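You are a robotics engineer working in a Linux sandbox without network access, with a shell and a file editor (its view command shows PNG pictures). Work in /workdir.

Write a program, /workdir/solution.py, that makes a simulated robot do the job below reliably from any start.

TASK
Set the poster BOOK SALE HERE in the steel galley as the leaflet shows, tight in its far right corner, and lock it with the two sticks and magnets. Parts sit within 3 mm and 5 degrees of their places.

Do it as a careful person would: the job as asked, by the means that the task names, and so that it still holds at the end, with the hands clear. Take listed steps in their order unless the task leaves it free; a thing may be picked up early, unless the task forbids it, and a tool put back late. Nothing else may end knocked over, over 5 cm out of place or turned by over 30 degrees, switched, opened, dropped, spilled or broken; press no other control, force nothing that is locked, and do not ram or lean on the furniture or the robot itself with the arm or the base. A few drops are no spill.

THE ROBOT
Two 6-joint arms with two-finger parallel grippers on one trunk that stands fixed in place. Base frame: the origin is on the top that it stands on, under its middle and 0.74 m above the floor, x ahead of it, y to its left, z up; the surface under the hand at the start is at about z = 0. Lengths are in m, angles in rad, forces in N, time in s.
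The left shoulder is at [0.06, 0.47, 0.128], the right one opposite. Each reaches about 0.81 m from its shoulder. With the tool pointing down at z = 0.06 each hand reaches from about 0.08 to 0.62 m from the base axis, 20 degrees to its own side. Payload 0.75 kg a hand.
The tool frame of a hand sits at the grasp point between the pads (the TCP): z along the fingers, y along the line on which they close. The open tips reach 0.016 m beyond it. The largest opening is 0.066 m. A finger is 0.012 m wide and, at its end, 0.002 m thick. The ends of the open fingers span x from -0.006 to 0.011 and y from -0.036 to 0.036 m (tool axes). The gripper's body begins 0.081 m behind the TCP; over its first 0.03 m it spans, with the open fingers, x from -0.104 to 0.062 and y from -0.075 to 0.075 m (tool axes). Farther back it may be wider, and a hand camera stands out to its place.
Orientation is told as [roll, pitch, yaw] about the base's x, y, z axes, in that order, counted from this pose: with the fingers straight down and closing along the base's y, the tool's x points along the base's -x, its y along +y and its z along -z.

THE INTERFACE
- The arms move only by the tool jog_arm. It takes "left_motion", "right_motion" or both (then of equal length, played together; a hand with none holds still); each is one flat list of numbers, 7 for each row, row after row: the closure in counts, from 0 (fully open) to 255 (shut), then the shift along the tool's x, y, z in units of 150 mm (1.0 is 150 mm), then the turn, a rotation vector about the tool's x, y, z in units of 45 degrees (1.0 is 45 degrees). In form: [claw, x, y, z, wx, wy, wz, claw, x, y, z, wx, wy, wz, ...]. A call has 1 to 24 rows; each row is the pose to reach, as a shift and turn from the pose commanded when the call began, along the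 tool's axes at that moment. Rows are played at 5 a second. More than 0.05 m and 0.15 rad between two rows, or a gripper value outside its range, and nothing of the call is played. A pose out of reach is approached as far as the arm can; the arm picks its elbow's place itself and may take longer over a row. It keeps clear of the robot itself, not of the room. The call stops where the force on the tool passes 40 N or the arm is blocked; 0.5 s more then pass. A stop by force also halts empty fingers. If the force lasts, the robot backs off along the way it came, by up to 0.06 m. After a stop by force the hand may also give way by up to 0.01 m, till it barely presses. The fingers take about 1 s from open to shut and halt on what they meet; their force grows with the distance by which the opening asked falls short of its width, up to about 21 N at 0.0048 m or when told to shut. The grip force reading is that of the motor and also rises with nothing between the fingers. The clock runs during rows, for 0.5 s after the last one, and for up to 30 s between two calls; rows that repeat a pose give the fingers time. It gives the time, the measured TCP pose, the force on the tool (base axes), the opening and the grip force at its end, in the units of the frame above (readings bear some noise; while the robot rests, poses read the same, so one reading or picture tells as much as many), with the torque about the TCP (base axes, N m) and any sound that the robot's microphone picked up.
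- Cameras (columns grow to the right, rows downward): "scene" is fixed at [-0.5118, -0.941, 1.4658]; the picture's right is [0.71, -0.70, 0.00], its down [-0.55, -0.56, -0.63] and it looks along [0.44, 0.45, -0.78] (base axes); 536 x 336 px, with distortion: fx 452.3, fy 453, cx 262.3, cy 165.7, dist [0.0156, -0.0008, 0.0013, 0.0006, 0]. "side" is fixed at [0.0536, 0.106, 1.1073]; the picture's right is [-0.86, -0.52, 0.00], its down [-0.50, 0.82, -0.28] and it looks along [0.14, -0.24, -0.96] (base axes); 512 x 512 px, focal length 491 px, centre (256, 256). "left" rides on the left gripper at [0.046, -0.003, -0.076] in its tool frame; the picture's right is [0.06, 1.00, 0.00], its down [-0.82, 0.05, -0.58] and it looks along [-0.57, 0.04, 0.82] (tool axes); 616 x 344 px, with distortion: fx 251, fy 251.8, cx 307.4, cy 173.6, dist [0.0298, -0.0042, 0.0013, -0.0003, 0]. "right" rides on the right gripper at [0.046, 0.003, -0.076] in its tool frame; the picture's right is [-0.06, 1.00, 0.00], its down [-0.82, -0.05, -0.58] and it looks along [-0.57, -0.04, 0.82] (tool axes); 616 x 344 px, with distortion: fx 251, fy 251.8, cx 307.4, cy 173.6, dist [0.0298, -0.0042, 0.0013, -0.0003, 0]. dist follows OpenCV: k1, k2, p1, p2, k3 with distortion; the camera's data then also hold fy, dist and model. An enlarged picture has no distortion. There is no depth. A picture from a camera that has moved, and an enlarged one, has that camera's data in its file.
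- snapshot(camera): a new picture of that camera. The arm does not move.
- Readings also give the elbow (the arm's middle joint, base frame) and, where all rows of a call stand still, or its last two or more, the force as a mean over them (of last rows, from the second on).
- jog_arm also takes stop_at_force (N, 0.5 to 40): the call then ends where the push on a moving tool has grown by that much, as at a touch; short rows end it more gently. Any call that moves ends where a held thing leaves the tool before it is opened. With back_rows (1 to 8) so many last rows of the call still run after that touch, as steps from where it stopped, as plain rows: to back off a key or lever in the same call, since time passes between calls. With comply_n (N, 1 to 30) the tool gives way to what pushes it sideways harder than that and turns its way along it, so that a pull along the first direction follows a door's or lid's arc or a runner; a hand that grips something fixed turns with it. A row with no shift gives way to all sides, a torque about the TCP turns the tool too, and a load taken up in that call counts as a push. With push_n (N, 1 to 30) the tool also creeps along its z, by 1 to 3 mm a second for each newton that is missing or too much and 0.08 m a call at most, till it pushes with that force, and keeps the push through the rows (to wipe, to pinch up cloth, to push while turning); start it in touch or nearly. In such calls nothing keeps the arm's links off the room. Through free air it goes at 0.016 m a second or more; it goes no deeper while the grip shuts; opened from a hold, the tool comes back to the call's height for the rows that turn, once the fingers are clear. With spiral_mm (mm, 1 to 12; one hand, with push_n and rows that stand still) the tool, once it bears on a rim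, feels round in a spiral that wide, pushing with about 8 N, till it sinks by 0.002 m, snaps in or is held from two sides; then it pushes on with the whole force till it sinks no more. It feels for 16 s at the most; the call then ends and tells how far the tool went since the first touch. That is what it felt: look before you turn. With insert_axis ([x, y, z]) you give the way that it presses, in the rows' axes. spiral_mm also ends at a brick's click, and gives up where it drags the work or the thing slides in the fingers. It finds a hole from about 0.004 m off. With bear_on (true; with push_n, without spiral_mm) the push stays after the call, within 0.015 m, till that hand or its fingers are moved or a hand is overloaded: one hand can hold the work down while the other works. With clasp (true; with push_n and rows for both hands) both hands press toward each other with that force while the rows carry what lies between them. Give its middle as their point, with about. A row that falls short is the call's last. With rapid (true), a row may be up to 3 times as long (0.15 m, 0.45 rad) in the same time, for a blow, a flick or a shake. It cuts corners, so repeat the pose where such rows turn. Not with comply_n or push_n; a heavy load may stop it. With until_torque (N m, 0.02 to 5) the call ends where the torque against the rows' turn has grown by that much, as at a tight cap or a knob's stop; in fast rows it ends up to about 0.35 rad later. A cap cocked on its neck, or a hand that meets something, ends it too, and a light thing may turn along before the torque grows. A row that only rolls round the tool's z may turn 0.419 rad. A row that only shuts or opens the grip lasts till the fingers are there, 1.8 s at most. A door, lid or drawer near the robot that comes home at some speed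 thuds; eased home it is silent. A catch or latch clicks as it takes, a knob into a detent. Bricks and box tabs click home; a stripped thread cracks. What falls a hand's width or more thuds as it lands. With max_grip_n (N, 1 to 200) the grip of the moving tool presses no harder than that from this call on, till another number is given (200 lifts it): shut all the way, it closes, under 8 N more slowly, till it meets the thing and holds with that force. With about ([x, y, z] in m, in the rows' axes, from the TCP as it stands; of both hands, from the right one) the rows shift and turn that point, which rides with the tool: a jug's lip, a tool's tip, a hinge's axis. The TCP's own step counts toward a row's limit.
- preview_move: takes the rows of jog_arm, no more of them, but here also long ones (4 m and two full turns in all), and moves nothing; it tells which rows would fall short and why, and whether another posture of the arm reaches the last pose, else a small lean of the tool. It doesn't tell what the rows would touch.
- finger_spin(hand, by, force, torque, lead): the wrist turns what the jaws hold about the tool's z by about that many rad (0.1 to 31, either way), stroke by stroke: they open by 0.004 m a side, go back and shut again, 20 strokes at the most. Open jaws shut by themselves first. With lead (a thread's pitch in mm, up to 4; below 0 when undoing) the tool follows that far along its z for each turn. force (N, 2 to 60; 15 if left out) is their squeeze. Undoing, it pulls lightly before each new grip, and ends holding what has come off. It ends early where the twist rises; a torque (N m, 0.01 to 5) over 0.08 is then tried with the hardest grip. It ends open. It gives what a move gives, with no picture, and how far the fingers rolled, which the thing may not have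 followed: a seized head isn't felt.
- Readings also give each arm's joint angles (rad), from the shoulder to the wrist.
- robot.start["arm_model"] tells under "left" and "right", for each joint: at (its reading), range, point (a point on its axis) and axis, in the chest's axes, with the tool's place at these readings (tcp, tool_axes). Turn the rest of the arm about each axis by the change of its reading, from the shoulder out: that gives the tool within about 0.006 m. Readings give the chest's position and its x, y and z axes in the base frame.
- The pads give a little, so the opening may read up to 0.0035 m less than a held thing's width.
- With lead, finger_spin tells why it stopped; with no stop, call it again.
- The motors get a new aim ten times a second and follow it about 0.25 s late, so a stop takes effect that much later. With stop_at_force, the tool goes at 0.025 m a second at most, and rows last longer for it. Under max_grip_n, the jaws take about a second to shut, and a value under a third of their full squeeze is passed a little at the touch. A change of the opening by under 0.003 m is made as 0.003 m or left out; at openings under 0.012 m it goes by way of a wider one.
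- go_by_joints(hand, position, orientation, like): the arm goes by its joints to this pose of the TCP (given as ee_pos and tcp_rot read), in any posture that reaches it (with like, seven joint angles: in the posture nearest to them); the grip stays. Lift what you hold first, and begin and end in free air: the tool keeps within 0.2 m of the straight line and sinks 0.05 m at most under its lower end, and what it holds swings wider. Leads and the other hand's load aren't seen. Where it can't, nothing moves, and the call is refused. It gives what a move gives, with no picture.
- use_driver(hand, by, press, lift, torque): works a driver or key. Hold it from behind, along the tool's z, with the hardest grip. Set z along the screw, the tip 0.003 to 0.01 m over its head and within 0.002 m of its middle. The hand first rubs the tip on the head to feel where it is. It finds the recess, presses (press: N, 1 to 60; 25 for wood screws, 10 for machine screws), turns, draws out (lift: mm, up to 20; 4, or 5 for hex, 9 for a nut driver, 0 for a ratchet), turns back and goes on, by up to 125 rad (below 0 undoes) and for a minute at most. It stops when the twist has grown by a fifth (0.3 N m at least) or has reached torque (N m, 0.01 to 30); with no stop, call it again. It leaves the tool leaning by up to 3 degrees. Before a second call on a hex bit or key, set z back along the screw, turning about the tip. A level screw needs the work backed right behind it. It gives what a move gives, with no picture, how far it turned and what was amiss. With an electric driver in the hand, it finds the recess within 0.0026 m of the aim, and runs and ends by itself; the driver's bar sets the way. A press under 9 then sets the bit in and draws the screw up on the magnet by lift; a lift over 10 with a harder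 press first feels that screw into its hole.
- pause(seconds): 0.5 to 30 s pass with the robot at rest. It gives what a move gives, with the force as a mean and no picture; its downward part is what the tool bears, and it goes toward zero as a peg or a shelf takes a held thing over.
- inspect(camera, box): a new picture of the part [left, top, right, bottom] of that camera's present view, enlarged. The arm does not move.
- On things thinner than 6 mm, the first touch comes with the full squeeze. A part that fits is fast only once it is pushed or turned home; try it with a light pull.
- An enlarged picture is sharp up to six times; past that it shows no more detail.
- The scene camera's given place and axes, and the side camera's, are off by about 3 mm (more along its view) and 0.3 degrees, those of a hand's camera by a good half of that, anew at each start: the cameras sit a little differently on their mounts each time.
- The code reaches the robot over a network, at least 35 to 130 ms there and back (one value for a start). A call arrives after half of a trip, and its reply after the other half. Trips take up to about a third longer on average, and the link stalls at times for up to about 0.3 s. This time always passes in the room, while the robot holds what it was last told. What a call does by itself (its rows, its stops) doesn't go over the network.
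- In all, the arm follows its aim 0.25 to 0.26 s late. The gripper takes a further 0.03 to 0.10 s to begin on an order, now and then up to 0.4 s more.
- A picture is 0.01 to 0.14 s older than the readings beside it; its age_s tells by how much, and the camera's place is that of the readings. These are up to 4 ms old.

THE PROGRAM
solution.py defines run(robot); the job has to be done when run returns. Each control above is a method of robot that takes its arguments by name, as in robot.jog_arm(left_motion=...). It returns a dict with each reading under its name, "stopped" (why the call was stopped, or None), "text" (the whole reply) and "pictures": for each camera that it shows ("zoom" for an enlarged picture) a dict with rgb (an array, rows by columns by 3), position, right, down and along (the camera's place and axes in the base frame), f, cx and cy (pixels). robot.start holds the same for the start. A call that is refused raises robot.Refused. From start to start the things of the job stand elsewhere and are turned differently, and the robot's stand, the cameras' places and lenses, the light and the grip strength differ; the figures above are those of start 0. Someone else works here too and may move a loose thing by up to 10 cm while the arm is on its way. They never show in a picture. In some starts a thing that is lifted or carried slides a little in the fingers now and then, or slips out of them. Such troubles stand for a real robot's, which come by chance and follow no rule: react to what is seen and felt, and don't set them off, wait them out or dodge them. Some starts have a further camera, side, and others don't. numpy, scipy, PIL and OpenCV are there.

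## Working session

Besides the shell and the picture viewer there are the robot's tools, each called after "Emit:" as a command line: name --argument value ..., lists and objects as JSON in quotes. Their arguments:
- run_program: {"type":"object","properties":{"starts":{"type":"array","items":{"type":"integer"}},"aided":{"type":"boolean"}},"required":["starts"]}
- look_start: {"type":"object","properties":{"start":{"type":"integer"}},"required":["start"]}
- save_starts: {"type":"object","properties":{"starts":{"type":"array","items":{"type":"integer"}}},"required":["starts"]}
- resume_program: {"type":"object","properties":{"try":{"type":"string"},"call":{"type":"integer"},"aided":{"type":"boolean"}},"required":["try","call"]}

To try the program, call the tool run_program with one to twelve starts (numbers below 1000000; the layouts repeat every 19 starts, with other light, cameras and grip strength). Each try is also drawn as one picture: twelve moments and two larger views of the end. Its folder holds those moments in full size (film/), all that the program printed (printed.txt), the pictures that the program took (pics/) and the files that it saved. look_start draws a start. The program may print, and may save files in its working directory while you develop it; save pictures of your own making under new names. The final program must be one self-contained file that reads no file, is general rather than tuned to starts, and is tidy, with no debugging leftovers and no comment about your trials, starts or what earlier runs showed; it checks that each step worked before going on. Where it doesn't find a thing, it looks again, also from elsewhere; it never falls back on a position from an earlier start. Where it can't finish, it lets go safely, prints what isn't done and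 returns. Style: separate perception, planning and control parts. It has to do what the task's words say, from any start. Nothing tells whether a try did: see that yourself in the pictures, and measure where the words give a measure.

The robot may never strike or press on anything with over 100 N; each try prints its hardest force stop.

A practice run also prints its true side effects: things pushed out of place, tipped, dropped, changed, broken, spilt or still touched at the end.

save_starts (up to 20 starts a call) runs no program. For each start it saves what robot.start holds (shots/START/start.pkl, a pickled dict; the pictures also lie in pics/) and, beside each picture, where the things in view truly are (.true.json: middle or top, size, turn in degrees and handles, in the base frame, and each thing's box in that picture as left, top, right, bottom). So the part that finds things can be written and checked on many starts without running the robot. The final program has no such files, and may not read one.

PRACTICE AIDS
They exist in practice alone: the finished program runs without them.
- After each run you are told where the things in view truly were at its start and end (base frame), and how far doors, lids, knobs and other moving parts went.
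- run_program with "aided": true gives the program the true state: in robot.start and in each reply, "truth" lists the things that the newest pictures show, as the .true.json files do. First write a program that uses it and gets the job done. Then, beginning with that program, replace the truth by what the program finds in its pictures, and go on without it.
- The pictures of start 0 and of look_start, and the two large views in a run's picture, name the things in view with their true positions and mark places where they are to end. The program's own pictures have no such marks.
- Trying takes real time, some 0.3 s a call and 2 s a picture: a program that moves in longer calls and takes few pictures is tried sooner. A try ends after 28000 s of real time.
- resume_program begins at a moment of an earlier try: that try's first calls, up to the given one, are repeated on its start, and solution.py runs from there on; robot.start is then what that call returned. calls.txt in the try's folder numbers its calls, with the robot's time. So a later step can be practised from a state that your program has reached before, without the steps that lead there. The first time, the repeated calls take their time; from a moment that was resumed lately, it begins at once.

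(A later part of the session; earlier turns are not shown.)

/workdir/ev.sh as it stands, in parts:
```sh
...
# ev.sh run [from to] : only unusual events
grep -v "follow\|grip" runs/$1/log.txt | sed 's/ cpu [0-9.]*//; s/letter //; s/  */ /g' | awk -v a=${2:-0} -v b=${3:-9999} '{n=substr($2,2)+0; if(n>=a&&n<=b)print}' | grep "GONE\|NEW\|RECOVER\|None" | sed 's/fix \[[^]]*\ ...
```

```bash
cd /workdir; for r in 52 44; do echo == $r; n=$(grep -n "plan the foot magnet" runs/015_start$r/log.txt | head -1 | cut -d: -f1); tail -n +$n runs/015_start$r/log.txt | grep -v "follow\|grip" | sed 's/ cpu [0-9.]*//; s/ t[0-9]*\]/]/; s/letter //; s/  */ /g' | grep -v "LOOK" | cut -c1-190 | sed -n 4,24p; done | sed 's/ s[01]\.[0-9]*//g'; grep -n "RECOVER" runs/015_start47/log.txt | head -3; n=$(grep -n "RECOVER 'a move" runs/015_start47/log.txt | head -1 | cut -d: -f1); sed -n "$((n-5)),$((n+6))p" runs/015_start47/log.txt | cut -c1-200
```

```text
== 52
[528 p129] look r fix [0.6 1.5 1.4] 0.4 | E -0.1 -0.6 0.1; foot 0.2 -0.8 -0.0; side 0.1 -0.5 0.0;
[530 p130] look r fix [0.9 0.2 0.8] 0.1 | E -0.1 -0.6 0.1; foot 0.2 -0.8 -0.0; side 0.1 -0.5 0.0;
[532 p131] look r fix [-0.3 1.1 1. ] 0.3 | E -0.1 -0.6 0.1; foot 0.2 -0.8 -0.0; side 0.1 -0.5 0.0;
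[534 p132] look r fix [1.3 0. 0.4] 0.1 | E -0.1 -0.6 0.1; foot 0.2 -0.8 -0.0; side 0.1 -0.5 0.0;
[536 p133] look r fix [1.1 1.8 1.6] 0.5 | E -0.1 -0.6 0.1; foot 0.2 -0.8 -0.0; side 0.1 -0.5 0.0;
[536 p133] plan the foot magnet FETCH right cost 0.8 magnet(378 -455 23 y173 t0 b0.0) w 8 gap 32 lean -0
[538 p134] look r fix [-0.1 2. -0.7] 0.2 | E -0.1 -0.6 0.1; foot 0.2 -0.8 -0.0; side 0.1 -0.5 0.0;
[538 p134] plan the foot magnet FETCH right cost 0.0 magnet(379 -457 23 y173 t0 b0.0) w 8 gap 32 lean -0
[544 p135] look r fix [ 0.3 0.8 -1.7] 0.1 load [0.4 0. 0.2] [0.2 1. 0.3] | E -0.1 -0.7 0.1; foot 0.5 -0.8 0.3; side 0.1 -0.5 0.0;
[551 p136] look r fix [-0.1 1. -2.4] 0.3 | foot 0.0 0.2 0.2; side 0.1 -0.5 0.0; magn -0.1 -2.3 -0.3;
[551 p136] plan the foot magnet FETCH right cost 2.2 magnet(267 -77 27 y89 t0 b0.0) w 8 gap 16 lean -0
[558 p137] look r fix [ 0.1 0.6 -2.5] 0.3 load [ 2.7 0. -0.6] [0.4 1.3 0. ] | E -0.7 -1.0 0.2; foot 0.1 0.2 0.3; side 0.1 -0.5 0.0;
[565 p138] look r fix [-0.4 0.6 -2.2] 0.2 | foot 0.3 0.3 -0.2; side 0.1 -0.5 0.0; magn -1.4 -0.7 -0.0;
[565 p138] plan the foot magnet FETCH right cost 1.6 magnet(265 -76 27 y89 t0 b0.0) w 8 gap 17 lean -0
[571 p139] look r fix [-0.3 0.1 -2.5] 0.2 load [ 1. 0.1 -1.5] [ 0.5 -0.1 0.5] | E -0.7 -1.0 0.1; foot 0.3 0.3 0.1; side 0.1 -0.5 0.0;
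[578 p140] look r fix [ 0.1 0.8 -2.5] 0.4 | foot -0.2 0.1 0.1; side 0.1 -0.5 0.0; magn -0.4 0.3 -0.0;
[578 p140] plan the side magnet FETCH left cost 1.1 magnet(385 364 23 y-103 t20 b0.0) w 8 gap 32 lean -14
[581 p141] look l fix [ 0. 0.6 -2.1] 0.2 | foot -0.2 0.1 0.1; side 0.1 -0.5 0.0; magn -0.4 0.3 -0.0;
[581 p141] plan the side magnet FETCH left cost 0.4 magnet(385 364 26 y-103 t20 b0.0) w 8 gap 32 lean -14
[587 p142] look l fix [0.6 0.2 0.8] 0.4 load [-0.4 0.3 1.6] [-0.1 -0.6 -0. ] | foot -0.2 0.1 0.1; side 0.1 0.6 -0.6; magn -0.4 0.3 -0.0;
[594 p143] look l fix [ 1.2 0.3 -0. ] 0.3 | side -3.6 -0.0 -0.2; magn -0.4 0.3 -0.1; magn -1.7 0.0 -0.4;
== 44
[537 p129] RECOVER 'stopped in row 8 (right hand): the held thing left the tool; the commanded pose is now the measured one'
[540 p130] look r fix [ 0.2 -0.1 0.6] 0.2 | E -0.1 -0.5 0.2; foot 0.3 -0.8 -0.0; side 0.2 -0.4 0.1;
[542 p131] look r fix [-1.1 -0.5 1.3] 0.3 NEW magnet(420 -294 25 y-117 t2 b0.0) | E -0.1 -0.5 0.2; foot 0.3 -0.8 -0.0; side 0.2 -0.4 0.1;
[542 p131] plan the foot magnet FETCH right cost 0.8 magnet(420 -294 25 y-117 t2 b0.0) w 8 gap 32 lean -0
[544 p132] look r fix [-2.1 0. 0.5] 0.3 | E -0.1 -0.5 0.2; foot 0.3 -0.8 -0.0; side 0.2 -0.4 0.1;
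[544 p132] plan the foot magnet FETCH right cost 0.1 magnet(420 -295 23 y-116 t0 b0.0) w 8 gap 32 lean -0
[551 p133] look r fix [ 0.2 -0.2 -0.3] 0.3 load [ 1.9 -0. 1.8] [ 0.5 0.3 -0.1] | E -0.1 -0.5 0.2; foot 0.8 -0.8 -0.4; side 0.2 -0.4 0.1;
[558 p134] look r fix [ 0.5 -0.1 -0.6] 0.2 | foot 0.5 0.4 -0.2; side 0.2 -0.4 0.1; magn 0.0 -2.8 -0.2;
[558 p134] plan the foot magnet FETCH right cost 2.1 magnet(265 -76 27 y90 t0 b0.0) w 8 gap 16 lean -0
[564 p135] look r fix [ 0.5 -0.4 -0.8] 0.2 load [-2.2 0.1 -1. ] [ 0.3 -0.4 -0.4] | E -0.1 0.4 0.2; foot 0.6 0.4 -0.4; side 0.2 -0.4 0.1;
[571 p136] look r fix [ 0.3 -0.3 -0.7] 0.3 | foot 0.5 0.6 -0.3; side 0.2 -0.4 0.1; magn 0.1 0.7 -0.3;
[571 p136] plan the side magnet FETCH left cost 1.0 magnet(456 349 23 y-154 t0 b0.0) w 8 gap 32 lean -7
[574 p137] look l fix [-0.6 2. 0.7] 0.2 | foot 0.5 0.6 -0.3; side 0.2 -0.4 0.1; magn 0.1 0.7 -0.3;
[574 p137] plan the side magnet FETCH left cost 0.3 magnet(455 346 23 y-153 t0 b0.0) w 8 gap 32 lean -7
[584 p138] look l fix [0.3 1.4 0.7] 0.3 load [ 0.3 -0. -0.5] [-0.1 1.2 -0.3] | foot 0.5 0.6 -0.3; side 0.2 0.5 -0.3; magn 0.1 0.7 -0.3;
[594 p139] look l fix [0.9 1.1 0.3] 0.3 | side 0.2 0.0 -0.1; magn 0.0 0.7 -0.3; magn 3.3 0.5 -0.9;
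[598 p140] look r fix [-2.4 -1. 0.2] 0.4 | side 0.2 0.0 -0.1; magn -0.2 0.6 -0.2; magn 3.3 0.5 -0.9;
[598 p140] plan the side magnet FETCH left cost 4.1 magnet(372 19 27 y179 t0 b0.0) w 8 gap 15 lean -7
[602 p141] look l fix [ 0.7 1.4 -0.1] 0.3 | side 0.1 -0.0 -0.1; magn -0.2 0.6 -0.2; magn 3.4 0.5 -0.9;
[602 p141] plan the side magnet FETCH left cost 3.2 magnet(372 19 27 y179 t0 b0.0) w 8 gap 16 lean -7
[611 p142] look l fix [0.1 1.5 0.4] 0.3 load [ 1.4 -0.1 -1.2] [-0.3 0. 0. ] | foot 0.2 1.0 -0.0; side 0.1 0.1 -0.1; magn -0.2 0.6 -0.2;
1:[0 p0 t0] RECOVER None
154:[204 p49 t302] RECOVER 'a move fell short'
733:[712 p155 t1242] RECOVER 'a move fell short'
[198 p48 t292]    follow r [-118.4 -412.2  121.6] to [ 260.4 -470.2  188. ] miss [-0.2  0.1 -0.4] rot 0.4  gap 65.9
[200 p48 t299]    follow l [ -96.1 -158.1 -135.1] to [178.8 315.1  59. ] miss [ 0.5 -1.9  1. ] rot 0.3  gap 66.0
[201 p49 t299]   look l fix [ 0.7  2.7 -1.4] 0.3 cpu 0.2  | B 0.2 -0.5 0.6 s0.73; O 0.3 -0.2 -0.6 s0.92; O 0.5 -0.0 0.1 s0.94;
[202 p49 t299] plan letter 4 (K) of BOOK FETCH left cost 4.1 K(179 315 12 y-77 t0 s0.94 b0.0) w 30 gap 54 lean -28 cpu 0.2
[203 p49 t301]    follow l [ -0.8  -2.2 -23.6] to [178.6 314.9  35. ] miss [-0.2 -1.2  1.6] rot 0.4  gap 54.0
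[204 p49 t302] RECOVER 'a move fell short'
[207 p49 t305]    grip 66 -> 66.0
[208 p50 t305]   look l fix [ 0.6  2.5 -1.5] 0.3 cpu 0.4  | B 0.2 -0.5 0.6 s0.73; O 0.3 -0.2 -0.6 s0.92; O 0.5 -0.0 0.1 s0.94;
[210 p50 t305] plan letter 4 (K) of BOOK RELAY left cost 6.0 K(179 315 12 y-77 t0 s0.97 b0.0) w 42 gap 66 lean 7 cpu 0.8
[211 p50 t310]    follow l [ 9.1  5.  -7. ] to [177.2 320.8  59. ] miss [-0.1 -1.3  0.6] rot 0.2  gap 66.0
[212 p51 t310]   look l fix [-0.7  2.1 -1.5] 0.1 cpu 0.2  | B 0.2 -0.5 0.6 s0.73; O 0.3 -0.2 -0.6 s0.92; O 0.5 -0.0 0.1 s0.94;
[214 p51 t310] plan letter 4 (K) of BOOK RELAY left cost 5.2 K(179 315 12 y-77 t0 s0.94 b0.0) w 42 gap 66 lean 7 cpu 0.8
```

```bash
cd /workdir && wc -l src/*.py && cat src/8_job.py
```

```text
   187 src/1_geometry.py
    44 src/2_glyphs.py
   181 src/3_shapes.py
   538 src/4_vision.py
   351 src/5_scene.py
   495 src/6_planning.py
   189 src/7_control.py
   394 src/8_job.py
  2379 total


# ======================================================================================
# The job
# ======================================================================================

class Stuck(Exception):
    """The job cannot be finished."""


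class Job:
    """Looks, does the first step of the leaflet that is not yet right, and looks again."""

    TIGHT, STILL_TIGHT, ALLOWED = 1.2 * MM, 1.9 * MM, 2.6 * MM

    def __init__(self, robot):
        self.arms = [Arm(robot, "right"), Arm(robot, "left")]
        self.scene = Scene()
        self.planner = Planner(self.scene, self.arms)
        self.slots = leaflet_steps()
        self.done = set()
        self.tries = Counter()
        self.carrying = None  # the transfer under way
        self.load = None  # the held part, in the tool frame
        self.looked_from = None  # the hand and the pose of the latest look, while nothing has moved since
        self.approaches = 0
        self.surveyed = False
        self.reached = 0  # how many of the slots have been right so far

    # ---- moving about and looking

    def travel(self, arm, goal, gap=None):
        self.looked_from = None
        if arm.command is None:
            arm.take_command()
        if norm(offset(goal, arm.pose) * [1, 1, 0.5, 0.1, 0.1, 0.1]) > 0.08:
            arm.model.local_fix = np.eye(4)
        route = self.planner.route(arm, goal, self.load)
        if route is None:
            raise Interrupted("no route")
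        if route[0][2, 3] > arm.pose[2, 3] + 10 * MM:
            arm.follow(route[:1])
        arm.follow(route[1:], gap)

    def park(self, arm):
        home = tool_pose(arm.model.shoulder + [0.2, 0, 0.06], 0, 0)
        if norm(offset(home, arm.pose)[:3]) > 0.04:
            self.travel(arm, home, FULL_GAP)

    def go(self, arm, goal):
        """Brings one hand to a pose, with the other out of its way."""
        self.park(self.arms[1 - self.arms.index(arm)])
        self.travel(arm, goal, None if self.load else FULL_GAP)

    def look(self, arm):
        arm.model.local_fix = np.eye(4)
        view = arm.shoot().view()
        expected = view.T
        if self.load:
            self.scene.measure_load(view, arm.pose, self.load)
        emptied = [slot for slot in self.slots if slot in self.done and slot not in self.filled()]
        self.scene.observe(view, [Body(slot.kind, self.scene.galley.T @ slot.T) for slot in emptied])
        arm.model.local_fix = view.T @ inv(expected)
        self.looked_from = arm

    def visit(self, arm, viewpoints):
        """Goes to each (point, height, yaw, lean) in turn that the hand can reach."""
        for point, height, yaw, lean in viewpoints:
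            pose = self.planner.viewpoint(arm, point, height, yaw * DEG, lean * DEG)
            if pose is not None:
                self.go(arm, pose)
                yield arm

    @staticmethod
    def sweep(arm, x, facing, height):
        side = arm.model.side
        return [(np.array([x, side * y]), height, facing * side, -10) for y in np.arange(0.56, -0.05, -0.075)]

    def survey(self):
        """Finds the galley, learns the arms' errors on it, and finds the parts."""
        for height in (0.235, 0.2, 0.27):
            surveys = [self.photograph(arm, height) for arm in self.arms]
            if all(surveys) and calibrate(self.scene, surveys):
                break
            self.scene.galley = None
            for arm in self.arms:
                arm.model.errors = np.zeros(12)
        else:
            raise Stuck("the galley is not to be found")
        shots = [shot for shots in surveys for shot in shots]
        self.scene.find_leaflet(shot.view() for shot in shots)
        for shot in shots:
            self.scene.observe(shot.view())
        self.scene.lost.clear()
        self.surveyed = True

    def photograph(self, arm, height):
        """Pictures of a hand's half of the table and of the galley from all sides; none if no galley shows."""
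        shots, side = [], arm.model.side
        for x in (0.3, 0.42, 0.18):
            shots += [arm.shoot() for _ in self.visit(arm, self.sweep(arm, x, -90, height))][::-1]
            arm.model.gains = colour_gains(shot.picture for shot in shots)
            galley, quality = find_galley(shot.view() for shot in shots)
            if quality > 0.2:
                break
        else:
            return []
        middle = apply(galley, [-DEPTH * MM / 2, WIDTH * MM / 2, 0])
        around = [(middle, 0.13, -90 * side, 5), (middle + 0.05 * EX, 0.08, -80 * side, 30),
                  (middle + 0.06 * EX, 0.09, 0, 25), (middle, 0.15, 0, -10), (middle, 0.11, 90 * side, -20)]
        shots[3:3] = [arm.shoot() for _ in self.visit(arm, around)]
        tips = [(View(shot.picture, arm.model, shot.gap), shot.gap) for shot in shots[:10]]
        arm.model.mount = shifted(arm.model.mount, measure_mount(tips))
        return shots

    def search_near(self, part):
        """Looks all round the place from which a part has gone."""
        for arm in sorted(self.arms, key=lambda arm: norm(arm.model.shoulder - part.centre))[:1]:
            ways = [(0, 0, 0.12), (0, 0, 0.2), (-0.08, 0, 0.17), (0, 0.09, 0.17), (0.08, 0, 0.17), (0, -0.09, 0.17)]
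            facing = -60 * arm.model.side
            for _ in self.visit(arm, [(part.centre + [dx, dy, 0], height, facing * (i % 2), -5)
                                      for i, (dx, dy, height) in enumerate(ways)]):
                self.look(arm)
                if part not in self.scene.lost:
                    return
        self.scene.lost.remove(part)

    def search_everywhere(self, kind):
        """Goes over the table again, lower and from elsewhere, till a loose part of that kind shows."""
        self.scene.wanted = kind
        for x, facing in ((0.18, -90), (0.42, -90), (0.3, 90), (0.5, 0), (0.3, 0), (0.12, 0)):
            for arm in self.arms:
                for _ in self.visit(arm, self.sweep(arm, x, facing, 0.15)):
                    self.look(arm)
                    if self.loose(kind):
                        self.scene.wanted = None
                        return
        raise Stuck(f"no {kind} is to be found")

    # ---- what is to be done next

    def filled(self):
        return occupants(self.scene, self.slots[:self.reached + 1])

    def loose(self, kind):
        placed = self.filled().values()
        return [part for part in self.scene.parts if part.kind == kind and part not in placed]

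    def next_plan(self):
        """The first slot that is not known to be right and a plan for it; no slot when all are."""
        for number, slot in enumerate(self.slots):
            if number > self.reached:
                self.reached = number
                if slot.kind == "magnet" and self.slots[number - 1].kind != "magnet":
                    self.scene.doubt_everything()
                    return self.next_plan()
            filled = self.filled()
            part, looks = filled.get(slot), self.tries[slot, "look"]
            fault = "missing" if part is None else self.fault(slot, part)
            unsure = part and np.trace(part.cov[:2, :2]) > (1.8 * MM) ** 2
            if looks < 3 and (slot in self.done if fault else unsure):
                return slot, self.planner.inspection(apply(self.scene.galley.T, slot.T[:3, 3]), looks)
            if fault:
                self.done.discard(slot)
                return slot, self.remedy(slot, filled, fault)
            if unsure:
                part.cov = spread(1, 0.5, 1, 1)
            self.tries[slot, "look"] = 0
            self.done.add(slot)
        if self.reached < len(self.slots):
            self.reached = len(self.slots)
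            self.scene.doubt_everything()
            return self.next_plan()
        return None, None

    def fault(self, slot, part):
        """What is amiss with the part in the slot, if anything."""
        pushes = self.tries[slot, "push"]
        limit = self.STILL_TIGHT if slot in self.done else self.TIGHT
        if pushes >= 4 or self.tries[slot, "act"] >= 8:
            limit = self.ALLOWED
        if max(looseness(self.scene, slot, part, direction) for direction in slot.tight) > limit:
            return "loose" if pushes < 7 else "astray"
        sideways = norm(np.cross(slot.tight[0], misfit(self.scene, slot, part)[:3] * [1, 1, 0]))
        return "astray" if len(slot.tight) == 1 and sideways > limit + 0.3 * MM else None

    def remedy(self, slot, filled, fault):
        if fault == "loose":
            direction = max(slot.tight, key=lambda direction: looseness(self.scene, slot, filled[slot], direction))
            return self.planner.push(slot, direction, filled)
        if fault == "astray":
            return self.planner.transfer([filled[slot]], slot)
        in_the_way = intruders(self.scene, slot, filled)
        if len(in_the_way) == 1 and in_the_way[0].kind == slot.kind:
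            return self.planner.transfer(in_the_way, slot)
        if in_the_way:
            return min(filter(None, map(self.planner.set_aside, in_the_way)), key=lambda plan: plan.cost, default=None)
        if not self.loose(slot.kind):
            self.search_everywhere(slot.kind)
        return self.planner.transfer(self.loose(slot.kind), slot)

    # ---- doing it

    def pick(self, plan):
        plan.arm.descend(plan.part.T @ plan.grasp.T, plan.hover, plan.gap)
        self.take_hold(plan)
        self.scene.parts.remove(plan.part)
        plan.arm.follow([plan.hover])

    def take_hold(self, plan):
        arm = plan.arm
        arm.grip(0)
        if not -5 * MM < arm.gap - plan.grasp.width < 3 * MM:
            arm.grip(plan.gap)
            raise Interrupted("the grasp missed")
        miss = arm.miss(plan.part.T @ plan.grasp.T) @ arm.pose[:3, :3]
        self.load = Body(plan.part.kind, shifted(inv(plan.grasp.T), -miss * [1, 0, 1]))
        self.carrying = plan

    def hand_over(self):
        """Passes a lying bar to the other hand, which holds it by the faces that are to be its sides."""
        giver, load = self.carrying.arm, self.load
        self.look(giver)
        offer, plan = self.planner.handover(giver, load)
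        self.go(giver, offer)
        self.check_load()
        taker, bar = plan.arm, plan.part
        self.travel(taker, plan.hover @ frame(p=-1.5 * HOVER * EZ), FULL_GAP)
        taker.reach(plan.hover, 3 * MM)
        seen = Body(bar.kind, bar.T, spread(4, 4, 2, 2))
        fit_alone(taker.shoot().view(), seen, [], 8)
        if seen.score > 0.6:
            bar.T = seen.T
        taker.descend(bar.T @ plan.grasp.T, plan.hover, plan.gap)
        self.take_hold(plan)
        giver.grip(plan.gap)
        giver.follow([giver.pose @ frame(p=-2 * HOVER * EZ)])
        bar.T = planar(bar.centre, 0)
        plan.setbacks = 9  # it goes to a free spot

    def deliver(self):
        """Carries the held part over its place, looks at both, and sets it down."""
        plan, load, arm = self.carrying, self.load, self.carrying.arm
        for attempt in range(4):
            landing = self.planner.landing_of(arm, load, plan)
            if attempt and norm(offset(landing.hover, arm.pose) * [1, 1, 0.5, 0.1, 0.1, 0.1]) < 15 * MM:
                break
            self.go(arm, landing.hover)
            self.check_load()
            grasped = load.T
            self.look(arm)
            if plan.is_nudge and norm(offset(load.T, grasped) * [1, 1, 1, 0.05, 0.05, 0.05]) < 5 * MM:
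                load.T = grasped  # the arm errs alike in lifting and in setting down on the same spot
        plan.setbacks += 1
        arm.descend(landing.low, landing.hover)
        self.check_load()
        way = [shifted(landing.home, height * MM * EZ) for height in (2.5, -2)]
        arm.follow(way, force=landing.slide - EZ, pace=6 * MM)
        self.let_go(landing.rest, landing.gap)
        self.withdraw(arm)

    def check_load(self):
        if self.carrying.arm.gap < self.carrying.grasp.width - 5.5 * MM:
            raise Interrupted("the part has slipped out")

    def let_go(self, T, gap):
        part, arm = self.carrying.part, self.carrying.arm
        part.T, part.cov = T, spread(2, 0.5, 1, 2)
        part.T = part.squared()
        self.scene.parts.append(part)
        self.scene.disturb(part.corners())
        self.carrying = self.load = None
        arm.grip(gap)

    def push(self, slot, plan):
        arm = plan.arm
        arm.descend(plan.start, plan.hover, plan.gap)
        force = min(1 + self.tries[slot, "push"], 4)
        arm.follow([shifted(plan.end, 1.5 * MM * plan.direction)], force=force * plan.direction, pace=7 * MM)
        for each, part in plan.parts.items():
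            along = self.scene.galley.T[:3, :3] @ misfit(self.scene, each, part)[:3] @ plan.direction
            part.T, part.cov = shifted(part.T, -along * plan.direction), spread(2, 0.5, 1, 3)
        self.scene.disturb(np.vstack([part.corners() for part in plan.parts.values()]))
        self.withdraw(arm, -6 * MM * plan.direction)

    def withdraw(self, arm, back=np.zeros(3)):
        """Lifts the hand off the work, opens it and looks at the result."""
        clear = shifted(arm.pose, back)
        arm.follow([clear, shifted(clear, 25 * MM * EZ), shifted(clear, HOVER * EZ)])
        arm.grip(FULL_GAP)
        self.look(arm)

    def step(self):
        """Does one thing toward the goal; tells whether the goal is reached."""
        if not self.surveyed:
            self.survey()
        elif self.load and self.load.shape.is_bar and self.carrying.part.is_tumbled:
            self.hand_over()
        elif self.load:
            self.deliver()
        elif self.scene.lost:
            self.search_near(self.scene.lost[0])
        else:
            slot, plan = self.next_plan()
            if slot is None:
                return True
            if plan is None or self.tries[slot, "all"] > 30:
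                raise Stuck(f"no way was found to set {slot.name}")
            self.carry_out(slot, plan)
        return False

    def carry_out(self, slot, plan):
        """Goes above the work and looks; acts only on a plan that was made from such a look."""
        near = norm(offset(plan.hover, plan.arm.pose) * [1, 1, 0.5, 0.1, 0.1, 0.1]) < 25 * MM
        is_look = type(plan) is Look
        try:
            if is_look or not (near and self.looked_from is plan.arm):
                self.approaches += 1
                self.tries[slot, "all"] += self.approaches > 4
                self.tries[slot, "look"] += is_look
                self.go(plan.arm, plan.hover)
                self.look(plan.arm)
                return
            self.approaches, self.looked_from = 0, None
            self.tries.update([(slot, "all"), (slot, "act")])
            self.tries[slot, "push"] = self.tries[slot, "push"] + 1 if isinstance(plan, Push) else 0
            self.tries[slot, "look"] = 0
            if isinstance(plan, Push):
                self.push(slot, plan)
            else:
                self.pick(plan)
        except Interrupted:
            self.planner.failures.append(plan.hover)
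            raise

    def recover(self):
        """After a setback: brings the hands up, and finds out what they hold and what has changed."""
        for arm in self.arms:
            low = arm.pose[2, 3] < 0.06
            if low:
                self.scene.disturb(apply(arm.pose, FINGERTIP)[None])
            if arm.command is None:
                arm.take_command()
            elif low:
                arm.follow([shifted(arm.pose, HOVER * EZ)])
            holder = self.carrying and self.carrying.arm is arm
            if holder and arm.gap < self.carrying.grasp.width - 5.5 * MM:
                self.carrying.part.T = arm.pose @ self.load.T
                self.scene.lose(self.carrying.part)
                self.carrying = self.load = None
            elif holder or not (low and self.surveyed):
                continue
            arm.grip(FULL_GAP)
            self.look(arm)

    def work(self):
        setbacks, shaken = 0, True
        for _ in range(600):
            try:
                if shaken:
                    self.recover()
                shaken = False
                if self.step():
                    return
            except Interrupted as reason:
                print("Setback:", reason)
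                setbacks, shaken = setbacks + 1, True
                if setbacks > 40:
                    break
        raise Stuck("too many tries")

    def retire(self):
        """Sets down what is still held, on a free spot, and draws the hands back."""
        for _ in range(4):
            try:
                self.recover()
                if self.load:
                    self.carrying.setbacks = 9
                    self.deliver()
                for arm in self.arms:
                    self.park(arm)
                return
            except Interrupted as reason:
                print("Setback:", reason)


def run(robot):
    job = Job(robot)
    try:
        job.work()
        print("The poster is set and locked.")
    except Stuck as reason:
        print(f"Stopped: {reason}. Not done:", ", ".join(slot.name for slot in job.slots if slot not in job.done))
    job.retire()
```

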